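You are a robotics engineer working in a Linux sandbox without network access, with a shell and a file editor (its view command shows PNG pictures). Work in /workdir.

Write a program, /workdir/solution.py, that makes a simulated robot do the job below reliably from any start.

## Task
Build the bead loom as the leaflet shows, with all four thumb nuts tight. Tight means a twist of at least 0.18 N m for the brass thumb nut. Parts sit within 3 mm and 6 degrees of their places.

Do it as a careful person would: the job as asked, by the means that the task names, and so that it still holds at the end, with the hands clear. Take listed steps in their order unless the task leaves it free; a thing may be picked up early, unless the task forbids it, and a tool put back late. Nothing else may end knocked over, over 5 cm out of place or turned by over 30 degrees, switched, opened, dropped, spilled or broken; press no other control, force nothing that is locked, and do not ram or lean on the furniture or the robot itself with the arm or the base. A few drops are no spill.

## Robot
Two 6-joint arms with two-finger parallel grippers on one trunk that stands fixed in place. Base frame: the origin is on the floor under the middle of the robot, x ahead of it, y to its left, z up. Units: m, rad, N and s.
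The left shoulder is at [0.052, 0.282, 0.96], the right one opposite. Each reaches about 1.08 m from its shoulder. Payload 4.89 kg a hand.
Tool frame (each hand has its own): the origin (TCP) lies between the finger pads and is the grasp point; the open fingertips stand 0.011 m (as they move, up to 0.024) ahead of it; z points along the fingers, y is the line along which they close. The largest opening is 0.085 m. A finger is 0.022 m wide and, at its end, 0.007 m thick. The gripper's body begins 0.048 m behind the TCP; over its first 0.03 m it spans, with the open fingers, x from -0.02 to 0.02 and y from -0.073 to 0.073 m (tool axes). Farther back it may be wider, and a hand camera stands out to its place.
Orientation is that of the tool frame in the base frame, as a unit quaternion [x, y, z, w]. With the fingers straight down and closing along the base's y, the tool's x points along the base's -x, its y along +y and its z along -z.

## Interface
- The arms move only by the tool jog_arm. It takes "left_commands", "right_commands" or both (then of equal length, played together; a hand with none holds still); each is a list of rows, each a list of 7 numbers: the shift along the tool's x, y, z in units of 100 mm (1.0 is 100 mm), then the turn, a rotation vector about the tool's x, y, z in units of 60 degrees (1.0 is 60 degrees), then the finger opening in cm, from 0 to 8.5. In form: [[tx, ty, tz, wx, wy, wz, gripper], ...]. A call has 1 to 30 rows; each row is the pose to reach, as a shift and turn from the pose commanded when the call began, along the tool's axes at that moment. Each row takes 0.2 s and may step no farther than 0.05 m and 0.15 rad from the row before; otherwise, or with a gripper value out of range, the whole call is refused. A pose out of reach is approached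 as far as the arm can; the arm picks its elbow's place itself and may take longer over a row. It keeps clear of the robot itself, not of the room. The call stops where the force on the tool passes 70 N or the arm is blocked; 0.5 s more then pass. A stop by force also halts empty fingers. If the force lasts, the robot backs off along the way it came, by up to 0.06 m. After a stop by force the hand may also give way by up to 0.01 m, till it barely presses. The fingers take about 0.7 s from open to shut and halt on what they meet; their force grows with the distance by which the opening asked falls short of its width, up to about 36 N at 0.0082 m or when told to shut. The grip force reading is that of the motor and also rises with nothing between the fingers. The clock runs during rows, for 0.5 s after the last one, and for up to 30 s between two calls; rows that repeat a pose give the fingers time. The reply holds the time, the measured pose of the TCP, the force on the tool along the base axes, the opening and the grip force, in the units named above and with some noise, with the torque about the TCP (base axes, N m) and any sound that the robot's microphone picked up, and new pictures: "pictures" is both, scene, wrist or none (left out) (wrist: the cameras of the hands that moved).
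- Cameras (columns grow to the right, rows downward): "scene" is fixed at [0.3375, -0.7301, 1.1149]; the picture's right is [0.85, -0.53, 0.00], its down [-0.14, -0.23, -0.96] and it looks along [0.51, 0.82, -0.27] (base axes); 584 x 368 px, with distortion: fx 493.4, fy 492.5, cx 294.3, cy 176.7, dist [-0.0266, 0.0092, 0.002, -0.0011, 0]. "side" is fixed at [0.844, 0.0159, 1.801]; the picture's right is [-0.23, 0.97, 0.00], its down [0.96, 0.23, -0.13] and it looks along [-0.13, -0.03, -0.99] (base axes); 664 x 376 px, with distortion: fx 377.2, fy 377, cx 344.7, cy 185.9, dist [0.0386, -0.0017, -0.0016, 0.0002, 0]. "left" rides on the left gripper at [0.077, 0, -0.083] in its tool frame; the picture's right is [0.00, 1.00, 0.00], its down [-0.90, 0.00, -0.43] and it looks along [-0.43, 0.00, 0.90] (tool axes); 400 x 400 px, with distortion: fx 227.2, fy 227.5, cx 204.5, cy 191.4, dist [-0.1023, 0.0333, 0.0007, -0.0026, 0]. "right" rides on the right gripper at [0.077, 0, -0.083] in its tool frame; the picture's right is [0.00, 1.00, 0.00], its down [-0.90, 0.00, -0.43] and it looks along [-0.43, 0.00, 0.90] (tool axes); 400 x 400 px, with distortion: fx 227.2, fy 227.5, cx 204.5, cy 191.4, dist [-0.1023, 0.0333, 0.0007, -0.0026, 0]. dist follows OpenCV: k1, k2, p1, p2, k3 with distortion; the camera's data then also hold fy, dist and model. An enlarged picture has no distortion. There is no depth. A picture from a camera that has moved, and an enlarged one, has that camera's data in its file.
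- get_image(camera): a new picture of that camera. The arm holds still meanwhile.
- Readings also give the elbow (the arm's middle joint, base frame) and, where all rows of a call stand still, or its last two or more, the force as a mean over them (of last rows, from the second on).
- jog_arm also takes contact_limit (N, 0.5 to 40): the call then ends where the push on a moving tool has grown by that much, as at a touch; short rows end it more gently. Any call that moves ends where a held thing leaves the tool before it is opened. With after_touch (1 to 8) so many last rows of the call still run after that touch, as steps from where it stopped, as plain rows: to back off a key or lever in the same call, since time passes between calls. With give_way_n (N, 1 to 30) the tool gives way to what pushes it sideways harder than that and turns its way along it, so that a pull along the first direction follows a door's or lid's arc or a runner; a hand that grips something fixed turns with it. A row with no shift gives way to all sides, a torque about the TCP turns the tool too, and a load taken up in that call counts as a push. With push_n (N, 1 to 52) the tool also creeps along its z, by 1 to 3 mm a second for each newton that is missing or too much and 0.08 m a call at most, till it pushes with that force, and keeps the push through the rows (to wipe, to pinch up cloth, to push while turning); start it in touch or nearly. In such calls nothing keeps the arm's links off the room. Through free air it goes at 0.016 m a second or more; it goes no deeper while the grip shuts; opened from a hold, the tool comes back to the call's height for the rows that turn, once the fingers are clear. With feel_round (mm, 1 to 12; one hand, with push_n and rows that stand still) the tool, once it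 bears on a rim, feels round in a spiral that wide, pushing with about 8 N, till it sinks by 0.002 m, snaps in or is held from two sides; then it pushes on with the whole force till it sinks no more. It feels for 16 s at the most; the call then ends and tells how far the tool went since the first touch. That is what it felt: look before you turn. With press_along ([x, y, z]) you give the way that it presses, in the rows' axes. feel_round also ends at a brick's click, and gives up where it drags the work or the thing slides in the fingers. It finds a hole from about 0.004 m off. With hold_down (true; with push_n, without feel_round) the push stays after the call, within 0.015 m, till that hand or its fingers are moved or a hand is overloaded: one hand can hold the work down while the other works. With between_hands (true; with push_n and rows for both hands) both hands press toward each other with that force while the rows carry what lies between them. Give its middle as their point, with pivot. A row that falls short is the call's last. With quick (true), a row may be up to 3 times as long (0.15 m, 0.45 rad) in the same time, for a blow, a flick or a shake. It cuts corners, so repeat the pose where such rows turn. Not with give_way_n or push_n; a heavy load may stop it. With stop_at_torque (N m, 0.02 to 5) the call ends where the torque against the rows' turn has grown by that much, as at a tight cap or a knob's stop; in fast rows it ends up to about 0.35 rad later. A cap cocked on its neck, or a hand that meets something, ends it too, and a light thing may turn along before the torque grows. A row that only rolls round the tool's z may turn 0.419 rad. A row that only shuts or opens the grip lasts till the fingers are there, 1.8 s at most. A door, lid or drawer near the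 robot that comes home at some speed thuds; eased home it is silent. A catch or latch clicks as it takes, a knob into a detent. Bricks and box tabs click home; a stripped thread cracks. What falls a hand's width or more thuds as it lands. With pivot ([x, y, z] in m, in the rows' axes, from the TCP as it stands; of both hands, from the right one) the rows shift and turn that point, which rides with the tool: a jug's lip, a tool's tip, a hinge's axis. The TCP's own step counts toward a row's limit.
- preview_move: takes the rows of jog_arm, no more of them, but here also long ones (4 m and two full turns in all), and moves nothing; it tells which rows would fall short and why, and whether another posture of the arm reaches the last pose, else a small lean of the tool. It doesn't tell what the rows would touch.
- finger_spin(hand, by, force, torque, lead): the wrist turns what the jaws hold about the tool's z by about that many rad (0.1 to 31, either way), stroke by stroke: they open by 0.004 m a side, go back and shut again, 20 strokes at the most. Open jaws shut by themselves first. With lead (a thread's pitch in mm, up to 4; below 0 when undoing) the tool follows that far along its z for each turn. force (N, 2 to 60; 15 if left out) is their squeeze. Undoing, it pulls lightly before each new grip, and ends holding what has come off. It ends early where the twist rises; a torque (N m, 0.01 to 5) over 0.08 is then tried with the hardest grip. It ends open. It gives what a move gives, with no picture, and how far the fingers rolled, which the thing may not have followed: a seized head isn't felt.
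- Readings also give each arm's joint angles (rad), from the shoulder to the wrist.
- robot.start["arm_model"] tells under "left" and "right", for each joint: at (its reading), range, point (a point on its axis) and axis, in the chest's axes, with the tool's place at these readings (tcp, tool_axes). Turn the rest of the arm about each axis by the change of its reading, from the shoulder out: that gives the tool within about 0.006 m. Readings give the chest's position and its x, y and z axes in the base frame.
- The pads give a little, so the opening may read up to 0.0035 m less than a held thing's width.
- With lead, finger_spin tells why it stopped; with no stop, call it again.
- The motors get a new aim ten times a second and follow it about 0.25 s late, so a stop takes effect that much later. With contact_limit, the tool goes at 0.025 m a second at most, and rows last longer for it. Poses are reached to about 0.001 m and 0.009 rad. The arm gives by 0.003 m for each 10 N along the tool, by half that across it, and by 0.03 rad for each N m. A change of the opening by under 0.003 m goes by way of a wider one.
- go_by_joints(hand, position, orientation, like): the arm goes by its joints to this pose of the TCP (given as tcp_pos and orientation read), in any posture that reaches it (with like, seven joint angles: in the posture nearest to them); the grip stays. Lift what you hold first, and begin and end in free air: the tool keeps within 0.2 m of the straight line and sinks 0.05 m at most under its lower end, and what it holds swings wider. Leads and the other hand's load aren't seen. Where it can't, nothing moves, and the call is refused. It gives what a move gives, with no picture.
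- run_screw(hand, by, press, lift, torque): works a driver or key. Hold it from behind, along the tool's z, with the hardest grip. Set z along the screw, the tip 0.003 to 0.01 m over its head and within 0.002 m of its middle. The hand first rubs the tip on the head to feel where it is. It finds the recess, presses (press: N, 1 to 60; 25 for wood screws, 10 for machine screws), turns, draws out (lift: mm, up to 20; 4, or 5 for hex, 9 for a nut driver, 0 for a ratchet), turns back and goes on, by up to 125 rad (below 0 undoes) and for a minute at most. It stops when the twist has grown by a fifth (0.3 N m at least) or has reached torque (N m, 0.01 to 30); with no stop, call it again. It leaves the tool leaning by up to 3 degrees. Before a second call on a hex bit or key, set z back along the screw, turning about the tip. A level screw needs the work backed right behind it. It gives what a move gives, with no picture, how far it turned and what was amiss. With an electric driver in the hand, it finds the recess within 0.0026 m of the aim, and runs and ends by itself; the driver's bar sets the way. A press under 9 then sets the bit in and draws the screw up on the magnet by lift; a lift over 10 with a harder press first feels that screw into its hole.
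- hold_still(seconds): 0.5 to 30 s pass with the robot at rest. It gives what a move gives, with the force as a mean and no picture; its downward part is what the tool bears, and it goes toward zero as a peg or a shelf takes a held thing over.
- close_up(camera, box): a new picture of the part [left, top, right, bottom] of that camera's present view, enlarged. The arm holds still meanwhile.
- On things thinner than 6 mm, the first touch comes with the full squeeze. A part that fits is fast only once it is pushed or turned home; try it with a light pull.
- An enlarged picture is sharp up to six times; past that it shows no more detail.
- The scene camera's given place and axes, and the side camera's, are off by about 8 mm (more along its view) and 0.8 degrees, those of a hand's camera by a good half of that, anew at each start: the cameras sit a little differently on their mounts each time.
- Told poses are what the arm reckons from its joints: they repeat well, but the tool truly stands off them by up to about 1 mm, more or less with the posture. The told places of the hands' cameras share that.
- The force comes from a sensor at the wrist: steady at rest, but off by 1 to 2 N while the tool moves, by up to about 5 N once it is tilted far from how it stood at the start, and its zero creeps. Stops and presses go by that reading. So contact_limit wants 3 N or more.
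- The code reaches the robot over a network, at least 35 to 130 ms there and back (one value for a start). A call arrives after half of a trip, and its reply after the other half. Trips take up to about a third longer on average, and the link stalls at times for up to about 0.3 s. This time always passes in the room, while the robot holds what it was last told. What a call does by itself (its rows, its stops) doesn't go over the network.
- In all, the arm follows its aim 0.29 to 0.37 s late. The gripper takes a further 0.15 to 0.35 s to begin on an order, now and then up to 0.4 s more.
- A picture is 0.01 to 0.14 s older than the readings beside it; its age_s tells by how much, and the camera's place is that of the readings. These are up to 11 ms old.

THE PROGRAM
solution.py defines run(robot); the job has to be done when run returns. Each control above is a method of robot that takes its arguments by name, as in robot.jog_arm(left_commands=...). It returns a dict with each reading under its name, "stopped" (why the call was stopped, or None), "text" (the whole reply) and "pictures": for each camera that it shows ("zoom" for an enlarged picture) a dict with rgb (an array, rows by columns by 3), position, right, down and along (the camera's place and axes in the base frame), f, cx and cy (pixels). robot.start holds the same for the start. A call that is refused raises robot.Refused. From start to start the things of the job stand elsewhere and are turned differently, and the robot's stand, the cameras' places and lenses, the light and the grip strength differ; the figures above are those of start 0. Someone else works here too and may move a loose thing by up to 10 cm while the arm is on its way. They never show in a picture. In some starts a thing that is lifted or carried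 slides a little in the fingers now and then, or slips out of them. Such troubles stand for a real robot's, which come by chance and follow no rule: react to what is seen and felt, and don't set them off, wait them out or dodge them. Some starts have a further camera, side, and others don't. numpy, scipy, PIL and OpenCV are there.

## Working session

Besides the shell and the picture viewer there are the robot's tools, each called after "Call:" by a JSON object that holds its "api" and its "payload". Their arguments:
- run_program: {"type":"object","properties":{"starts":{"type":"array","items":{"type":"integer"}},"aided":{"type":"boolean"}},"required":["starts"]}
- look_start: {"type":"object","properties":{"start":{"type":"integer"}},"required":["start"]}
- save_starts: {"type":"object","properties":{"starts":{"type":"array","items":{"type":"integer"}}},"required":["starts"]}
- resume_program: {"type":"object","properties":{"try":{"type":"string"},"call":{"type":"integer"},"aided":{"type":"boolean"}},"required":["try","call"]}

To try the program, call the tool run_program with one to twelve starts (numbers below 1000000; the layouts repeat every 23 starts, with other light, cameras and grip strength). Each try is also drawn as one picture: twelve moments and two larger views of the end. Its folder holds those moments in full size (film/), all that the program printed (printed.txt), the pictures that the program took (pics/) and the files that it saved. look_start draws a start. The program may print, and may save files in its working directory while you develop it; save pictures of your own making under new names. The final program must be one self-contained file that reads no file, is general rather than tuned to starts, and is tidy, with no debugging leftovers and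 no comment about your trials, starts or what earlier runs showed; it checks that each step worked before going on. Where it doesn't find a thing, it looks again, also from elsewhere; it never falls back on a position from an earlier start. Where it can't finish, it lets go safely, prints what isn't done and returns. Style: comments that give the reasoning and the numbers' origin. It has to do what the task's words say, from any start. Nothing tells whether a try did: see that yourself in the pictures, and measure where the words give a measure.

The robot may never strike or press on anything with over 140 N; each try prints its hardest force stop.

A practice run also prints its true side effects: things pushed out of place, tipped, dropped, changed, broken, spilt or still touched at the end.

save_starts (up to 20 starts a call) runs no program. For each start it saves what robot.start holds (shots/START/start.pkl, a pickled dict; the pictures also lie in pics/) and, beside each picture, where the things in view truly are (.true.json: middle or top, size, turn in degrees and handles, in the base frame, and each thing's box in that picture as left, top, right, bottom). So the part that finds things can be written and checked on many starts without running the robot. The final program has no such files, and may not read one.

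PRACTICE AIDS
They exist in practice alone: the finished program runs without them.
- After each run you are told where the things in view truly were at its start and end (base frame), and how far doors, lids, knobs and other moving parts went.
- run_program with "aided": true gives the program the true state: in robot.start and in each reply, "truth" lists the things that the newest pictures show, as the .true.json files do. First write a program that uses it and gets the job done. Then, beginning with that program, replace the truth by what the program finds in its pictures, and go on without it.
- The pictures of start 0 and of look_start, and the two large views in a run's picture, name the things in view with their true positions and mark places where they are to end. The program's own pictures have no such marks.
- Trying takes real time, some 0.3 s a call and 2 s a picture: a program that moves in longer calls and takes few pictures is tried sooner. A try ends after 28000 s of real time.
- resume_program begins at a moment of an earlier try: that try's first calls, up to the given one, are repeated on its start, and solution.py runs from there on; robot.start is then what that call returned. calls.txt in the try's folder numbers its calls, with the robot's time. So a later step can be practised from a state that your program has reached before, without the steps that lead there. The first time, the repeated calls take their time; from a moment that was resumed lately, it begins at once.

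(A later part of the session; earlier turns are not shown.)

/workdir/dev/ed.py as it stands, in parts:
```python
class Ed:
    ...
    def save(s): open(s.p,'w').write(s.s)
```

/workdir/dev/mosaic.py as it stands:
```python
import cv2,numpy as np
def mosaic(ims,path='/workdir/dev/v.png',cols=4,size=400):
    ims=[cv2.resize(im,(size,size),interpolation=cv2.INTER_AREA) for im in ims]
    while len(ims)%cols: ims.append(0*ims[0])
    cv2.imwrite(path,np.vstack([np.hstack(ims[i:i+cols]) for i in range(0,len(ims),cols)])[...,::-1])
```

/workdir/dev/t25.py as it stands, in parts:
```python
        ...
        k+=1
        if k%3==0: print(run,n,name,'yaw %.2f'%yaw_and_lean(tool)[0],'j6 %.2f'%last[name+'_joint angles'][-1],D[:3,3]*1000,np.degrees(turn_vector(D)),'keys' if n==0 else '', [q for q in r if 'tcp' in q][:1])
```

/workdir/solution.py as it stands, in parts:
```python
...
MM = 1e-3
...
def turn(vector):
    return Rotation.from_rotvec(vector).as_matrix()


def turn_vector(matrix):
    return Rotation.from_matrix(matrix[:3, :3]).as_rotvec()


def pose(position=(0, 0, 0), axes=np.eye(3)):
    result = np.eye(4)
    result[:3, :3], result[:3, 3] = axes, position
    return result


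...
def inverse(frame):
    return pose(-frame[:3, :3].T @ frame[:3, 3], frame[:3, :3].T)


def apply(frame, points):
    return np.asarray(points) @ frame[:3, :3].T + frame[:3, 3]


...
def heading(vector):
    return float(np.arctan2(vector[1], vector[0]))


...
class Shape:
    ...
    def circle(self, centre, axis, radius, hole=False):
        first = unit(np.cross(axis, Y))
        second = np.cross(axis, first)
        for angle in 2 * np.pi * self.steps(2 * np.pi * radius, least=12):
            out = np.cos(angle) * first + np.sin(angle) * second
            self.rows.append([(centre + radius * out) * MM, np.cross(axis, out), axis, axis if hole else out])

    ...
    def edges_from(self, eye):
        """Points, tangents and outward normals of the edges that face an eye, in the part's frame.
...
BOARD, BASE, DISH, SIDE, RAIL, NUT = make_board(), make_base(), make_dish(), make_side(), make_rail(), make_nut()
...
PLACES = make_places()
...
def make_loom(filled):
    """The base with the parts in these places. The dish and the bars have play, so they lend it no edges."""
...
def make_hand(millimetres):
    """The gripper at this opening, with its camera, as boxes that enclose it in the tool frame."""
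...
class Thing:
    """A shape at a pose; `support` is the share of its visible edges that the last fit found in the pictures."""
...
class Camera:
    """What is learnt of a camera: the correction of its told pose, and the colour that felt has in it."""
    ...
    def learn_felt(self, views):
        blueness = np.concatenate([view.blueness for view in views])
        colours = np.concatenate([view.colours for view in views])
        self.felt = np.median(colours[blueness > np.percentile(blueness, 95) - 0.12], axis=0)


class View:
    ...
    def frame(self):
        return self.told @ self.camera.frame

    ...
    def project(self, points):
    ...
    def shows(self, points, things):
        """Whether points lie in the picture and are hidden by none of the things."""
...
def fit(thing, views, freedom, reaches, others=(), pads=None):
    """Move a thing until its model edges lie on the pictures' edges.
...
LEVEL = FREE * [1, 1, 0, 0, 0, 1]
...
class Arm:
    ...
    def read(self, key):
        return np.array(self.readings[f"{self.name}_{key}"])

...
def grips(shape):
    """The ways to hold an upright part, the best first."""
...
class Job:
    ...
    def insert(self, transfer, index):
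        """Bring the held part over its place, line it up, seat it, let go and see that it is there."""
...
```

```bash
cd /workdir; ls runs/044_start934/pics | grep png | tr '\n' ' '; echo; sed -n 90,200p runs/044_start934/calls.txt | cut -c1-150; ls dev | head -80
```

```text
000_left.png 000_right.png 000_scene.png 000_side.png 008_left.png 010_left.png 013_left.png 015_left.png 018_left.png 022_right.png 024_right.png 027_right.png 029_right.png 032_right.png 035_zoom.png 048_zoom.png 051_zoom.png 062_zoom.png 066_zoom.png 078_zoom.png 081_left.png 092_left.png 096_zoom.png 103_right.png 110_right.png 114_left.png 121_left.png 131_left.png 133_left.png 140_left.png 149_left.png 151_zoom.png 158_left.png 166_left.png 168_zoom.png 175_left.png 182_left.png 186_zoom.png 192_right.png 198_right.png 200_zoom.png 211_left.png 213_left.png 215_left.png 217_left.png 219_left.png 223_right.png 225_right.png 227_right.png 229_right.png 231_right.png 234_zoom.png 240_right.png 245_right.png 248_right.png 254_right.png 264_right.png 266_right.png 272_right.png 279_right.png 281_zoom.png 289_right.png 290_zoom.png 322_right.png 331_zoom.png 337_left.png 338_zoom.png 361_left.png 369_zoom.png 375_right.png 376_zoom.png 404_right.png 411_zoom.png 422_zoom.png 424_zoom.png 431_right.png 432_zoom.png 475_right.png 
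90 196.3 s jog_arm
91 196.4 s get_image
92 197.7 s jog_arm
93 200.0 s jog_arm
94 201.5 s jog_arm
95 202.8 s jog_arm
96 207.3 s jog_arm
97 207.4 s get_image
98 208.6 s jog_arm
99 210.2 s jog_arm
100 214.5 s jog_arm
101 215.6 s jog_arm
102 218.1 s jog_arm
103 220.3 s jog_arm
104 221.6 s jog_arm
105 223.1 s jog_arm
106 223.2 s get_image
107 227.4 s jog_arm
108 227.5 s get_image
109 228.8 s jog_arm
110 231.1 s jog_arm
111 232.6 s jog_arm
112 233.9 s jog_arm
113 238.4 s jog_arm
114 238.5 s get_image
115 239.7 s jog_arm
116 242.3 s jog_arm
117 246.6 s jog_arm
118 248.8 s jog_arm
119 250.9 s jog_arm
120 252.2 s jog_arm
121 253.7 s jog_arm
122 253.8 s get_image
123 258.3 s jog_arm
124 258.4 s close_up
125 259.6 s jog_arm
126 261.5 s jog_arm
127 263.0 s jog_arm
128 264.3 s jog_arm
129 268.6 s jog_arm
130 268.8 s get_image
131 269.9 s jog_arm
132 273.0 s jog_arm
133 274.3 s jog_arm
134 276.4 s jog_arm
135 277.7 s jog_arm
136 279.4 s jog_arm
137 279.5 s get_image
138 284.4 s jog_arm
139 284.5 s close_up
140 285.8 s jog_arm
141 287.7 s jog_arm
142 289.2 s jog_arm
143 290.5 s jog_arm
144 293.4 s jog_arm
145 293.5 s get_image
146 294.7 s jog_arm
147 297.8 s jog_arm
148 299.1 s jog_arm
149 300.8 s jog_arm
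150 302.1 s jog_arm
151 303.8 s jog_arm
152 303.9 s get_image
153 307.0 s jog_arm
154 311.5 s jog_arm
155 311.6 s close_up
156 312.9 s jog_arm
157 314.4 s jog_arm
158 315.9 s jog_arm
159 317.2 s jog_arm
160 320.6 s jog_arm
161 320.7 s get_image
162 321.9 s jog_arm
163 325.2 s jog_arm
164 326.5 s jog_arm
165 328.0 s jog_arm
166 328.1 s get_image
167 331.2 s jog_arm
168 331.4 s close_up
169 332.6 s jog_arm
170 334.1 s jog_arm
171 335.6 s jog_arm
172 336.9 s jog_arm
173 339.1 s jog_arm
174 340.0 s jog_arm
175 341.1 s jog_arm
176 344.6 s jog_arm
177 347.2 s jog_arm
178 347.3 s get_image
179 350.0 s jog_arm
180 350.1 s get_image
181 352.8 s jog_arm
182 352.9 s get_image
183 354.8 s jog_arm
184 354.9 s get_image
185 357.9 s jog_arm
186 358.0 s get_image
187 361.1 s jog_arm
188 364.0 s jog_arm
189 364.1 s get_image
190 366.8 s jog_arm
191 366.9 s get_image
192 369.6 s jog_arm
193 369.8 s get_image
194 371.7 s jog_arm
195 371.8 s get_image
196 374.7 s jog_arm
197 374.8 s get_image
198 400.5 s jog_arm
199 400.6 s close_up
200 401.9 s jog_arm
brief.sh
build.sh
cases.py
colours.pkl
colours.py
common.py
d1.txt
d2.txt
d3.txt
d4.txt
d5.txt
d6.txt
dry.py
ed.py
ev.py
ev1.py
ev10.py
ev11.py
ev2.py
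ev3.py
ev4.py
ev5.py
ev6.py
ev7.py
ev8.py
ev9.py
fk.py
h_job_draft.py
layouts.py
layouts.txt
layouts2.py
lib0.py
lib1.py
main.sh
mosaic.py
nutcases.py
ov.py
relerr.py
replay.py
resume.py
scenes.png
sides.png
snap.py
solution_035.py
solution_042.py
solution_044.py
src_018
src_022
src_025
src_028
src_033
src_042
src_044
stress.sh
t1.py
t10.py
t11.py
t12.py
t13.py
t14.py
t15.py
t16.py
t17.py
t18.py
t19.py
t2.py
t20.py
t21.py
t22.py
t23.py
t24.py
t25.py
t26.py
t27.py
t28.py
t29.py
t3.py
t30.py
t31.py
t32.py
```

```bash
cd /workdir; python3 - <<'E'
from PIL import Image, ImageDraw
names=['103_right','110_right','121_left','131_left','149_left','166_left','182_left','198_right','245_right','254_right','279_right','475_right']
W=Image.new('RGB',(1600,1200))
for i,n in enumerate(names):
    im=Image.open(f'runs/044_start934/pics/{n}.png').convert('RGB').resize((400,400))
    ImageDraw.Draw(im).text((4,4),n,fill=(255,255,0))
    W.paste(im,((i%4)*400,(i//4)*400))
W.save('dev/m934.png')
E
cat dev/common.py | head -60; cat dev/replay.py | head -70; cat runs/044_start934/pics/110_right.json
```

```text
import sys,glob,pickle,time
sys.path.insert(0,'/workdir/dev')
for f in sorted(glob.glob('/workdir/src/[a-h]_*.py')): exec(compile(open(f).read(),f,'exec'))
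from mosaic import mosaic
np.set_printoptions(precision=2,suppress=True,linewidth=170)
SH={'base':BASE,'dish':DISH,'side':SIDE,'rail':RAIL,'roller':ROLLER,'bar':COIL,'nut':NUT,'board':BOARD}
def from_truth(t):
    sh=SH.get(t['name'].split()[-1])
    if sh is None: return None
    p=np.array(t['centre'],float); yaw=np.radians(t['yaw'])
    if sh is BASE: p[2]-=0.042
    if sh is BOARD: p[2]=0.75; yaw+=np.pi/2
    if sh in(ROLLER,COIL): yaw+=np.pi/2
    return Thing(sh,pose(p,turn(Z*yaw)))
def mkview(s,mounts):
    h=s['cam']; r=s['read']
    if h not in('left','right'): return View(s['pic'])
    tool=pose(r[h+'_tcp_pos'],Rotation.from_quat(r[h+'_orientation']).as_matrix())
    v=View(s['pic'],mounts[h],[Thing(make_hand(round(r[h+'_grip_width']*1000)),tool)]); v.opening=r[h+'_grip_width']; return v
def overlay(v,things,k=3,crop=None,found=None):
    im=cv2.resize(v.rgb,None,fx=k,fy=k,interpolation=cv2.INTER_CUBIC)
    for t in things:
        P,_,o=t.shape.edges_from(apply(inverse(t.frame),v.frame[:3,3]))
        W=apply(t.frame,P); s=v.shows(W,things+v.hands if t.shape.name!='pads' else [])
        for (u,w),oo in zip((v.project(W[s])+0.5)*k-0.5,o[s]):
            cv2.circle(im,(int(u*16),int(w*16)),int(16*1.1),(255,0,0) if oo.any() else (0,255,0),-1,cv2.LINE_AA,4)
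    if crop: im=im[crop[1]*k:crop[3]*k,crop[0]*k:crop[2]*k]
    return im
def show(t): return f"{t.shape.name} {t.position*1000} rot {np.degrees(turn_vector(t.frame))} s={t.support:.2f}"

def truths(S):
    T=[]
    for s in S:
        for t in s['truth']:
            th=from_truth(t)
            if th and th.shape is not BOARD and not any(o.shape is th.shape and np.linalg.norm(o.position-th.position)<0.01 for o in T):
                th.tilt=t['tilt'] if th.shape not in(ROLLER,COIL) else 0
                if th.shape is SIDE and th.tilt>80: th.frame=th.frame@spin(X,np.pi/2)
                T.append(th)
    rails=[t for t in T if t.shape is RAIL]
    return Thing(BOARD,pose([*np.mean([t.position[:2] for t in rails],0),0.75],rails[0].frame[:3,:3])@shift(y=0.215)),T
RUNS=sorted(glob.glob('/workdir/runs/012_*'))+['/workdir/runs/008_start13']

import json
def startview(r,h,mount):
    j=json.load(open(f'{r}/pics/000_{h}.json')); j['rgb']=cv2.imread(f'{r}/pics/000_{h}.png')[...,::-1]
    st=pickle.load(open('/workdir/shots/%s/start.pkl'%r.split('start')[-1],'rb'))
    if h not in('left','right'): return View(st['pictures'][h])
    tool=pose(st[h+'_tcp_pos'],Rotation.from_quat(st[h+'_orientation']).as_matrix())
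    return View(st['pictures'][h],mount,[Thing(make_hand(85),tool)])

def calibrated(r):
    S=pickle.load(open(r+'/shots.pkl','rb'))
    board,T=truths(S); cams={h:Camera() for h in('left','right')}
    V=[mkview(s,cams) for s in S]
    for h in cams:
        W=[v for v in V if v.camera is cams[h]]
        if not W: continue
        v0=startview(r,h,cams[h]); pads=(v0,Thing(make_pads(0.085),v0.hands[0].frame))
        find_pads(*pads); b=Thing(BOARD,board.frame)
# replays a recorded try through the present sources: python3 replay.py RUN [hook code]
from common import *
exec(compile(open('/workdir/dev/x_dev.py').read(),'x_dev.py','exec'))
def unpack(r):
    r=dict(r)
    if r.get('pictures'): r['pictures']={k:dict(p,rgb=cv2.imdecode(np.frombuffer(p['rgb'],np.uint8),1)) for k,p in r['pictures'].items()}
    return r
class End(BaseException): pass
class Replay:
    class Refused(Exception): pass
    def __init__(s,run,stop=None):
        s.calls=pickle.load(open(glob.glob(f'/workdir/runs/{run}*/calls.pkl')[0],'rb')); s.start=unpack(s.calls[0][2]); s.n=0; s.stop=stop or len(s.calls)-1
    def __getattr__(s,name):
        def g(**k):
            s.n+=1
            if s.n>s.stop: raise End('end of record')
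            m,a,r=s.calls[s.n]
            if m!=name or sorted(a)!=sorted(k): raise End(f'diverged at {s.n}: {m} {sorted(a)} vs {name} {sorted(k)}')
            if isinstance(r,str): raise s.Refused(r)
            return unpack(r)
        return g
if __name__=='__main__':
    _STATE['log']='/tmp/replay.txt'; run(Replay(sys.argv[1],int(sys.argv[2]) if len(sys.argv)>2 else None))
{"position": [0.7356, 0.043, 0.9524], "right": [-0.9986, -0.0523, -0.001], "down": [-0.0477, 0.9028, 0.4274], "along": [-0.0214, 0.4269, -0.9041], "f": 227.2, "cx": 204.5, "cy": 191.4, "fy": 227.5, "dist": [-0.1023, 0.0333, 0.0007, -0.0026, 0], "model": "radial", "age_s": 0.032}
```

View /workdir/dev/m934.png

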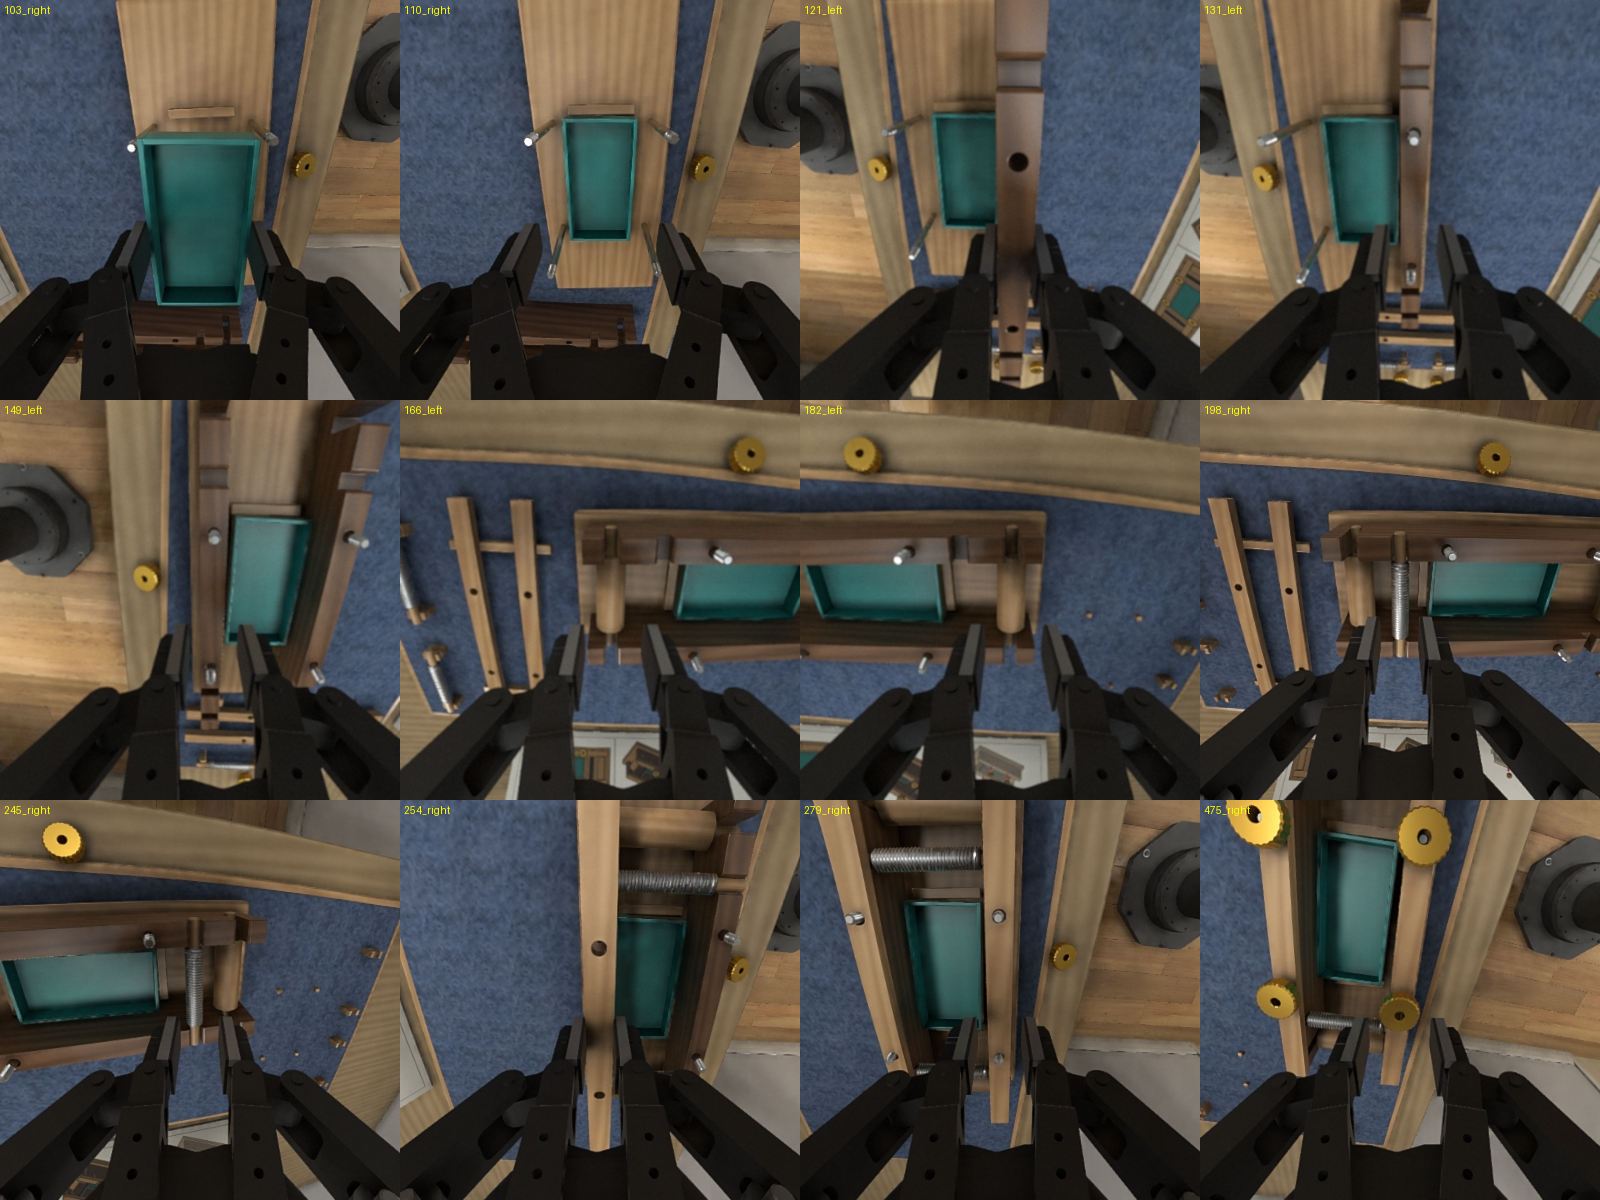

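```bash
cd /workdir; grep -n "^class \|^def " solution.py | sed -n 20,90p; sed -n '/^class Camera/,/^def /p' solution.py | head -190; sed -n '/^def fit(/,/^def /p' solution.py
```

```text
238:def make_slab(name, low, high, material=None):
245:def make_margin(shape):
251:def make_base():
262:def make_dish():
274:def make_side():
302:def make_rail():
310:def make_bar(name, material, radius):
320:def make_nut():
345:def make_places():
366:def make_loom(filled):
375:def fingertip(opening):
380:def make_pads(opening):
394:def make_hand(millimetres):
426:class Thing:
474:class Camera:
486:class View:
575:class Edges:
640:def fit(thing, views, freedom, reaches, others=(), pads=None):
685:def find_pads(view, pads):
698:class Plan:
736:def find_board(views, heights):
768:def tidy_axes(shape, axes):
781:def levelled(axes):
786:def tumbles(shape, axes):
796:class Bench:
986:def wrong_way_round(nut, view):
1000:def stands_out(thing, views, others):
1024:class Trouble(Exception):
1028:def yaw_and_lean(tool):
1035:def straight(start, goal, count):
1040:class Arm:
1264:def by_cost(options):
1268:def make_grips(spots, width, openings, lean):
1274:def face_grips(shape, face, width, openings, offsets, depths, leans):
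1287:def grips(shape):
1297:def awkward_grips(shape, depth=8):
1309:def likenesses(shape):
1316:def motion(shape, old, new):
1325:def tilt(frame):
1329:def roll_of(grip):
1334:class Site:
1610:class Job:
2147:def run(robot):
class Camera:
    """What is learnt of a camera: the correction of its told pose, and the colour that felt has in it."""

    def __init__(self):
        self.frame, self.felt = np.eye(4), None

    def learn_felt(self, views):
        blueness = np.concatenate([view.blueness for view in views])
        colours = np.concatenate([view.colours for view in views])
        self.felt = np.median(colours[blueness > np.percentile(blueness, 95) - 0.12], axis=0)


class View:
    def __init__(self, picture, camera=None, hands=()):
        self.rgb = np.ascontiguousarray(picture["rgb"])
        self.image = self.rgb.astype(np.float32)
        axes = np.column_stack([picture[k] for k in ("right", "down", "along")])
        self.told = pose(picture["position"], Rotation.from_matrix(axes).as_matrix())
        self.focal = np.array([picture["f"], picture.get("fy", picture["f"])], float)
        self.centre = np.array([picture["cx"], picture["cy"]], float)
        self.dist = np.array(picture.get("dist", np.zeros(5)), float)
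        self.size = np.array(self.rgb.shape[1::-1])
        self.camera, self.hands = camera or Camera(), list(hands)

    @property
    def frame(self):
        return self.told @ self.camera.frame

    @property
    def eye(self):
        return self.frame[:3, 3]

    @cached_property
    def colours(self):
        red, green, blue = np.log(cv2.GaussianBlur(self.image, (0, 0), 0.8) + 4).transpose(2, 0, 1)
        return np.stack([red - green, green - blue - 1.3 * (red - green), (red + green + blue) / 3], axis=-1)

    @cached_property
    def blueness(self):
        """About 0.5 higher on felt than on wood, and 0.2 higher than on grey, teal or the arms' light blue."""
        return -self.colours[..., 0] - self.colours[..., 1]

    @cached_property
    def materials(self):
        """For each material, how likely each pixel is to show it."""
        colours = self.colours - self.camera.felt
        felt = np.abs(colours[..., :2]).sum(axis=2) < 0.1
        if felt.mean() > 0.01:
            colours[..., 2] -= np.median(colours[felt, 2])
        odds = {name: np.exp(-0.5 * (((colours - np.float32(mean)) / np.float32(spread)) ** 2).sum(axis=2))
                / np.float32(np.prod(spread) ** 0.5) for name, (mean, spread) in MATERIALS.items()}
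        total = sum(odds.values()) + 0.02
        return {name: value / total for name, value in odds.items()}

    def project(self, points):
        local = apply(inverse(self.frame), points)
        depth = np.maximum(local[..., 2], 1e-3)
        x, y = np.clip(local[..., 0] / depth, -3, 3), np.clip(local[..., 1] / depth, -3, 3)
        k1, k2, p1, p2, k3 = self.dist
        r2 = x * x + y * y
        radial = 1 + r2 * (k1 + r2 * (k2 + r2 * k3))
        bent = np.stack([x * radial + 2 * p1 * x * y + p2 * (r2 + 2 * x * x),
                         y * radial + p1 * (r2 + 2 * y * y) + 2 * p2 * x * y], axis=-1)
        return bent * self.focal + self.centre

    def sample(self, image, pixels):
        return cv2.remap(image, pixels.astype(np.float32), None, cv2.INTER_LINEAR)

    def shows(self, points, things):
        """Whether points lie in the picture and are hidden by none of the things."""
        pixels = self.project(points)
        seen = ((pixels > 3) & (pixels < self.size - 4)).all(axis=1)
        for thing in things:
            if seen.any():
                back = inverse(thing.frame)
                seen[seen] = first_hit(apply(back, points[seen]), apply(back, self.eye), thing.shape.cores) == 1
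        return seen

    def uncovered(self, things):
        """A picture that is 0 on the hands and on these things and 1 elsewhere."""
        mask = np.ones(self.rgb.shape[:2], np.float32)
        for thing in (*self.hands, *things):
            for box in thing.shape.solids:
                corners = apply(thing.frame, list(itertools.product(*box.T)))
                if apply(inverse(self.frame), corners)[:, 2].min() > 0:
                    cv2.fillConvexPoly(mask, cv2.convexHull(np.int32(np.round(self.project(corners)))), 0)
        return mask

    def surprise(self, material, things):
        """For each pixel, how far away the nearest of the things is (0 for none), and by how much
        a material is likelier there than that thing's own."""
        columns, rows = np.meshgrid(*(np.arange(0.5, size, 2) for size in self.size))
        flat = (np.stack([columns, rows], axis=-1).reshape(-1, 1, 2) - self.centre) / self.focal
        rays = unit(np.insert(cv2.undistortPoints(flat, np.eye(3), self.dist)[:, 0], 2, 1, axis=1))
        depths = np.array([thing.hit(self.eye[None], apply(self.frame, rays)) for thing in things])
        depths = depths.reshape(-1, *rows.shape).repeat(2, axis=1).repeat(2, axis=2)
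        sought, depth = self.materials[material], np.float32(depths.min(axis=0))
        expected = np.choose(depths.argmin(axis=0), [self.materials.get(t.shape.material, sought) for t in things])
        return depth * (depth < 1) * self.uncovered([]), sought - expected


class Edges:
    """The visible edge points of a thing in one view, and the picture's edges within `reach` across each of them."""

    def __init__(self, view, thing, blockers, reach):
        self.view, self.thing = view, thing
        self.reach = max(reach * view.focal[0] / np.linalg.norm(view.eye - thing.position), 1.5)  # in pixels
        edges = thing.shape.edges_from(apply(inverse(thing.frame), view.eye))
        self.points, tangents, outward = edges[:, view.shows(apply(thing.frame, edges[0]), blockers)]
        self.lengthwise = np.abs(tangents[:, 0]) > 0.99
        if len(self.points):
            probes = self.points + MM * np.array([0 * tangents, tangents, outward])
            self.pixels, ahead, beside = view.project(apply(thing.frame, probes))
            along = unit(ahead - self.pixels)
            self.across = along[:, ::-1] * [-1, 1]
            self.scan(along, np.sign(((beside - self.pixels) * self.across).sum(axis=1)))

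    def scan(self, along, outside):
        """Find, every half pixel across the model's edges, whether there is an edge, how clear, and just where."""
        view, material = self.view, self.thing.shape.material
        offsets = np.arange(-np.ceil(self.reach) - 1.5, np.ceil(self.reach) + 1.6, 0.5)
        line = self.pixels[:, None] + offsets[:, None] * self.across[:, None]
        profile = np.mean([view.sample(view.image, line + t * along[:, None]) for t in (-1.2, 0, 1.2)], axis=0)
        light = (profile / 255) ** 1.8  # the lens blurs light, not the gamma-coded grey values
        size = np.linalg.norm(light[:, 3:] - light[:, :-3], axis=2)
        left, middle, right = size[:, :-2], size[:, 1:-1], size[:, 2:]
        # Shadows and wood grain change the brightness alone, so a change of hue counts for more.
        ratio = np.log(profile[:, 4:-1] + 12) - np.log(profile[:, 1:-4] + 12)
        shade = ratio.mean(axis=2, keepdims=True)
        self.strength = np.sqrt(shade[..., 0] ** 2 + 4 * ((ratio - shade) ** 2).sum(axis=2))
        self.strength *= (middle >= left) & (middle > right)
        self.appeal = np.sqrt(np.minimum(self.strength, 0.6))
        if material in ("teal", "brass", "steel"):  # where the part's own colour ends, or else the felt begins
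            share = view.sample(-view.materials["felt"] if material == "steel" else view.materials[material], line)
            self.appeal *= 1 + 3 * np.maximum((share[:, :-5] - share[:, 5:]) * outside[:, None], 0)
        self.offsets = (offsets[5:] + offsets[:-5]) / 2
        self.exact = self.offsets + 0.25 * np.clip((left - right) / np.minimum(left - 2 * middle + right, -1e-9), -1, 1)

    def motion(self):
        """How far the points have moved across their edges since the scan, in pixels, and the derivatives
        of that by six motions of the thing and six of the camera."""
        view, world = self.view, apply(self.thing.frame, self.points)
        probes = view.project(world + 1e-4 * np.array([0 * X, X, Y, Z])[:, None])
        slope = ((probes[1:] - probes[0]) * self.across).sum(axis=2).T / 1e-4
        local = -slope @ view.frame[:3, :3]
        derivatives = np.hstack([slope, np.cross(world - self.thing.position, slope),
                                 local, np.cross(apply(inverse(view.frame), world), local)])
        return ((probes[0] - self.pixels) * self.across).sum(axis=1), derivatives

    def votes(self, motions):
        """For each of many motions of the thing, how well its edges then lie on the picture's."""
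        nearness = np.exp(-0.5 * ((self.offsets[:, None] - self.offsets) / max(0.7, self.reach / 10)) ** 2)
        table = np.pad(np.float32((self.appeal[:, None] * nearness).max(axis=2)), ((0, 0), (1, 1)))
        columns = np.rint(2 * (self.motion()[1][:, :6] @ motions.T - self.offsets[0]) + 1).astype(int)
        return np.take_along_axis(table, np.clip(columns, 0, table.shape[1] - 1), axis=1).sum(axis=0)

    @cached_property
    def matches(self):
        """Offset and strength of the likeliest edge for each point."""
        best = (self.appeal * np.exp(-0.5 * (self.offsets / (0.8 * self.reach)) ** 2)).argmax(axis=1)
        return self.exact[np.arange(len(best)), best], self.strength[np.arange(len(best)), best]


SAMPLES = np.random.default_rng(0).uniform(-1, 1, (1500, 6)) * np.linspace(0, 1, 1500)[:, None] ** 0.2


def fit(thing, views, freedom, reaches, others=(), pads=None):
def fit(thing, views, freedom, reaches, others=(), pads=None):
    """Move a thing until its model edges lie on the pictures' edges.

    `freedom` is the spread allowed about the starting pose: three shifts and three turns, along the base axes
    or as a 6 x 6 matrix whose columns are the free motions. Parts have many parallel edges close together,
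    so a vote among motions up to the first of the `reaches` (mm) comes first; robust Gauss-Newton steps follow
    for the others. Given `pads`, a view and the finger pads in it, the views' camera is corrected too.
    """
    def scan(reach):
        found = [Edges(view, thing, [thing, *view.hands, *others], reach * MM) for view in views]
        return [edges for edges in found if len(edges.points)]

    def move(step):
        thing.frame = pose(thing.position + step[:3], turn(step[3:6]) @ thing.frame[:3, :3])

    camera, basis = views[0].camera, np.diag([0] * 6 + [5 * MM] * 3 + [0.01] * 3) * bool(pads)
    basis[:6, :6] = freedom = np.diag(freedom) if np.ndim(freedom) == 1 else freedom
    sway = np.linalg.norm(freedom[:3], axis=0) + np.linalg.norm(freedom[3:], axis=0) * thing.shape.high[0]
    motions = SAMPLES * np.minimum(2, reaches[0] * MM / (sway + 1e-9)) @ freedom.T
    move(motions[np.argmax(sum(edges.votes(motions) for edges in scan(1.4 * reaches[0])))])
    moved = np.zeros(12)
    for reach in reaches[1:]:
        found = scan(reach) + (4 * [Edges(*pads, [], 0.7 * MM)] if pads else [])
        for _ in range(3):
            normal, gradient, hits, count = np.eye(12), -moved.copy(), np.zeros(2), np.zeros(2)
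            for edges in found:
                (offsets, strength), (done, derivatives) = edges.matches, edges.motion()
                derivatives[:, :6] *= edges.thing is thing
                miss, jacobian = (offsets - done) / edges.reach, derivatives @ basis / edges.reach
                weight = 4 * np.clip((strength - 0.04) / 0.3, 0, 1) / (1 + (miss / 0.3) ** 2) ** 2
                normal += jacobian.T @ (jacobian * weight[:, None])
                gradient += jacobian.T @ (miss * weight)
                if edges.thing is thing:
                    hits += np.bincount(edges.lengthwise, (strength > 0.08) & (np.abs(miss) < 0.67), 2)
                    count += np.bincount(edges.lengthwise, minlength=2)
            step = np.linalg.solve(normal, gradient)
            moved += step
            step = basis @ step
            move(step)
            camera.frame = camera.frame @ pose(step[6:9], turn(step[9:]))
            # Long edges match wherever the part is along its length, so the others must agree by themselves.
            overall = hits.sum() / max(count.sum(), 20)
            thing.support = min(overall, (hits[0] + 8 * overall) / (count[0] + 8))


def find_pads(view, pads):
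```

```bash
cd /workdir; cat > dev/dishoff.py <<'E'
import sys,json,glob,os
sys.path.insert(0,'/workdir')
from solution import *
def load(f):
    j=json.load(open(f[:-4]+'.json')); j['rgb']=cv2.imread(f)[...,::-1]; return j
def view(f,cam):
    p=load(f); v=View(p,cam)
    a=np.column_stack([[0,1,0],[-0.9026,0,-0.4304],[-0.4304,0,0.9026]])
    tool=v.told@inverse(pose((0.077,0,-0.083),a))
    v.hands=[Thing(make_hand(30),tool)]
    return v
r='/workdir/runs/044_start934/pics/'
cam=Camera(); cam.learn_felt([View(load(r+'022_right.png'))])
camL=Camera(); camL.learn_felt([View(load(r+'008_left.png'))])
for n,fill in [('110_right',(0,)),('131_left',(0,2)),('149_left',(0,1,2)),('166_left',(0,1,2)),('182_left',(0,1,2)),('198_right',(0,1,2)),('245_right',(0,1,2)),('279_right',(0,1,2,7,8)),('475_right',(0,1,2,7,8))]:
    v=view(r+n+'.png',cam if 'right' in n else camL)
    best=None
    for f2 in ([fill] if n!='131_left' else [(0,1),(0,2)]):
      for z in (0.745,0.75,0.755):
        loom=Thing(make_loom(f2),pose((0.731,0.119,z),turn(Z*np.radians(-85))))
        fit(loom,[v],np.array([8,8,4,0,0,50])*MM,(10,4,2,1)); fit(loom,[v],np.array([3,3,3,8,8,20])*MM,(3,1.5,1,0.6))
        if best is None or loom.support>best.support: best=loom
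    loom=best
    d=Thing(DISH,loom.frame@PLACES[0].frame)
    fit(d,[v],np.array([4,4,0.3,0,0,50])*MM,(5,2,1,0.6),[Thing(make_loom(tuple(i for i in fill if i)),loom.frame)])
    rel=inverse(loom.frame)@d.frame
    print(n,'loom',np.round(loom.position*1000,1),'%.2f'%loom.support,'dish',np.round(rel[:2,3]*1000,1),'yaw %.1f'%np.degrees(turn_vector(rel)[2]),'%.2f'%d.support)
E
python3 dev/dishoff.py
```

```text
110_right loom [733.8 119.6 745.8] 0.88 dish [-0.4  2.7] yaw -1.5 0.87
131_left loom [736.9 120.8 755.7] 0.69 dish [0.4 2.2] yaw -1.4 0.72
149_left loom [736.7 120.9 757.1] 0.66 dish [-0.5  2.1] yaw -1.2 0.49
166_left loom [731.1 123.5 756.4] 0.70 dish [-0.   1.8] yaw -1.7 0.82
182_left loom [729.9 123.1 756.4] 0.72 dish [-2.6  1.7] yaw -1.6 0.67
198_right loom [732.5 115.4 745.7] 0.78 dish [0.3 2. ] yaw -1.8 0.83
245_right loom [731.2 116.  746.9] 0.77 dish [-1.1  1.9] yaw -1.7 0.74
279_right loom [735.1 120.9 746.7] 0.72 dish [-0.7  2.4] yaw -1.5 0.64
475_right loom [733.1 120.3 745.6] 0.54 dish [-0.3  3.2] yaw -1.6 0.91
```

```bash
cd /workdir; cat > dev/dishoff2.py <<'E'
exec(open('/workdir/dev/dishoff.py').read().split("for n,fill")[0])
a=np.column_stack([[0,1,0],[-0.9026,0,-0.4304],[-0.4304,0,0.9026]])
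def tool_of(v): return v.told@inverse(pose((0.077,0,-0.083),Rotation.from_matrix(a).as_matrix()))
def ov(v,things,k=2):
    im=cv2.resize(v.rgb,None,fx=k,fy=k,interpolation=cv2.INTER_CUBIC)
    for t in things:
        P,_,o=t.shape.edges_from(apply(inverse(t.frame),v.frame[:3,3]))
        W=apply(t.frame,P); s=v.shows(W,things+v.hands)
        for (u,w) in (v.project(W[s])+0.5)*k-0.5: cv2.circle(im,(int(u*16),int(w*16)),18,(255,0,0),-1,cv2.LINE_AA,4)
    return im
ims=[]
for n in ('103_right','110_right'):
    v=view(r+n+'.png',cam); T=tool_of(v); v.hands=[Thing(make_hand(56 if n[2]=='3' else 70),T)]
    print(n,'tool',np.round(T[:3,3]*1000,1),'yaw %.2f'%np.degrees(heading(T[:3,0])),'z',np.round(T[:3,2],3))
    oth=[]
    if n[2]=='3':
        d=Thing(DISH,T@inverse(grips(DISH)[0].frame)); fit(d,[v],np.array([6,6,6,60,60,60])*MM,(8,3,1,0.6)); oth=[d]
        print(' held',np.round(d.position*1000,1),'yaw %.2f'%np.degrees(heading(d.frame[:3,0])),np.round(d.frame[:3,2],3),d.support)
    for dx in (-6,-3,0,3,6):
      for dyaw in (-3,0,3):
        loom=Thing(make_loom(()),pose((0.7338+dx*MM,0.1196,0.7458),turn(Z*np.radians(-85+dyaw))))
        fit(loom,[v],LEVEL/2,(5,1.5,1,0.6),oth)
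        print('  ',dx,dyaw,np.round(loom.position*1000,1),'yaw %.2f'%np.degrees(heading(loom.frame[:3,0])),'%.2f'%loom.support)
E
python3 dev/dishoff2.py; grep -n "^LEVEL\|^FREE\|^RELEASE\|^GRASPS" -A3 solution.py | head -40; sed -n 66,90p runs/044_start934/calls.txt
```

```text
103_right tool [733.5 117.9 871.7] yaw -88.54 z [ 0.001  0.004 -1.   ]
 held [732.4 115.3 860.2] yaw 92.34 [-0.059 -0.085  0.995] 0.4198844633627242
   -6 -3 [732.6 120.9 745.8] yaw -86.89 0.62
   -6 0 [733.  120.9 745.8] yaw -85.63 0.81
   -6 3 [730.6 119.  745.8] yaw -84.25 0.42
   -3 -3 [733.3 120.9 745.8] yaw -85.84 0.85
   -3 0 [733.1 120.9 745.8] yaw -85.70 0.83
   -3 3 [731.9 120.1 745.8] yaw -84.28 0.61
   0 -3 [733.4 120.9 745.8] yaw -85.85 0.79
   0 0 [733.3 120.9 745.8] yaw -85.78 0.81
   0 3 [730.3 120.8 745.8] yaw -83.25 0.48
   3 -3 [733.4 120.9 745.8] yaw -85.85 0.79
   3 0 [733.  120.9 745.8] yaw -85.67 0.83
   3 3 [733.5 120.7 745.8] yaw -82.57 0.44
   6 -3 [734.8 119.7 745.8] yaw -86.86 0.47
   6 0 [743.4 121.6 745.8] yaw -85.88 0.26
   6 3 [741.7 121.  745.8] yaw -83.15 0.19
110_right tool [731.7 119.6 869.1] yaw -87.00 z [ 0.001 -0.003 -1.   ]
   -6 -3 [732.7 119.6 745.8] yaw -86.63 0.70
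   -6 0 [732.9 119.6 745.8] yaw -86.47 0.72
   -6 3 [730.8 117.6 745.8] yaw -83.11 0.47
   -3 -3 [733.7 119.5 745.8] yaw -85.95 0.84
   -3 0 [733.6 119.5 745.8] yaw -85.94 0.83
   -3 3 [735.  119.2 745.8] yaw -84.55 0.62
   0 -3 [733.6 119.5 745.8] yaw -85.94 0.84
   0 0 [733.5 119.6 745.8] yaw -85.90 0.84
   0 3 [735.1 119.8 745.8] yaw -84.23 0.62
   3 -3 [733.5 119.6 745.8] yaw -85.89 0.85
   3 0 [733.6 119.5 745.8] yaw -85.94 0.84
   3 3 [735.1 119.8 745.8] yaw -84.27 0.64
   6 -3 [735.6 118.1 745.8] yaw -87.27 0.56
   6 0 [734.6 119.6 745.8] yaw -84.83 0.66
   6 3 [735.1 119.3 745.8] yaw -84.44 0.62
762:FREE = np.array([8 * MM, 8 * MM, 8 * MM, 0.2, 0.2, 0.1])
763:LEVEL = FREE * [1, 1, 0, 0, 0, 1]
764-CELL = 4 * MM
765-LEANS = {NUT: (0.35, 0.7, 1.05), DISH: (0.2,)}  # tilts to try for what may lean on the board's edge
766-
--
1243:GRASPS = {
1244-    DISH: (56, (75, 67), (0, 15, -15, 28, -28), (6, 3)),
1245-    SIDE: (16, (40, 27), (0, 12, -12, 25, -25), (0, -10)),
1246-    RAIL: (16, (36, 27), (0, 12, -12, 25, -25), (2.5,)),
--
1254:RELEASE = 10 * MM  # how much the fingers open to let go
1255-TRAVEL = 97 * MM  # above the felt: 8 mm over a nut on the finished loom
1256-NO_PLAN = (np.inf, None)
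1257-
66 148.4 s jog_arm
67 149.8 s jog_arm
68 152.5 s jog_arm
69 153.6 s jog_arm
70 155.1 s jog_arm
71 156.8 s jog_arm
72 158.3 s jog_arm
73 158.4 s get_image
74 162.0 s jog_arm
75 165.5 s jog_arm
76 165.7 s close_up
77 166.8 s jog_arm
78 168.3 s jog_arm
79 170.4 s jog_arm
80 171.7 s jog_arm
81 176.5 s jog_arm
82 176.6 s get_image
83 178.0 s jog_arm
84 180.1 s jog_arm
85 184.4 s jog_arm
86 185.9 s jog_arm
87 187.6 s jog_arm
88 187.7 s get_image
89 192.8 s jog_arm
90 196.3 s jog_arm
```

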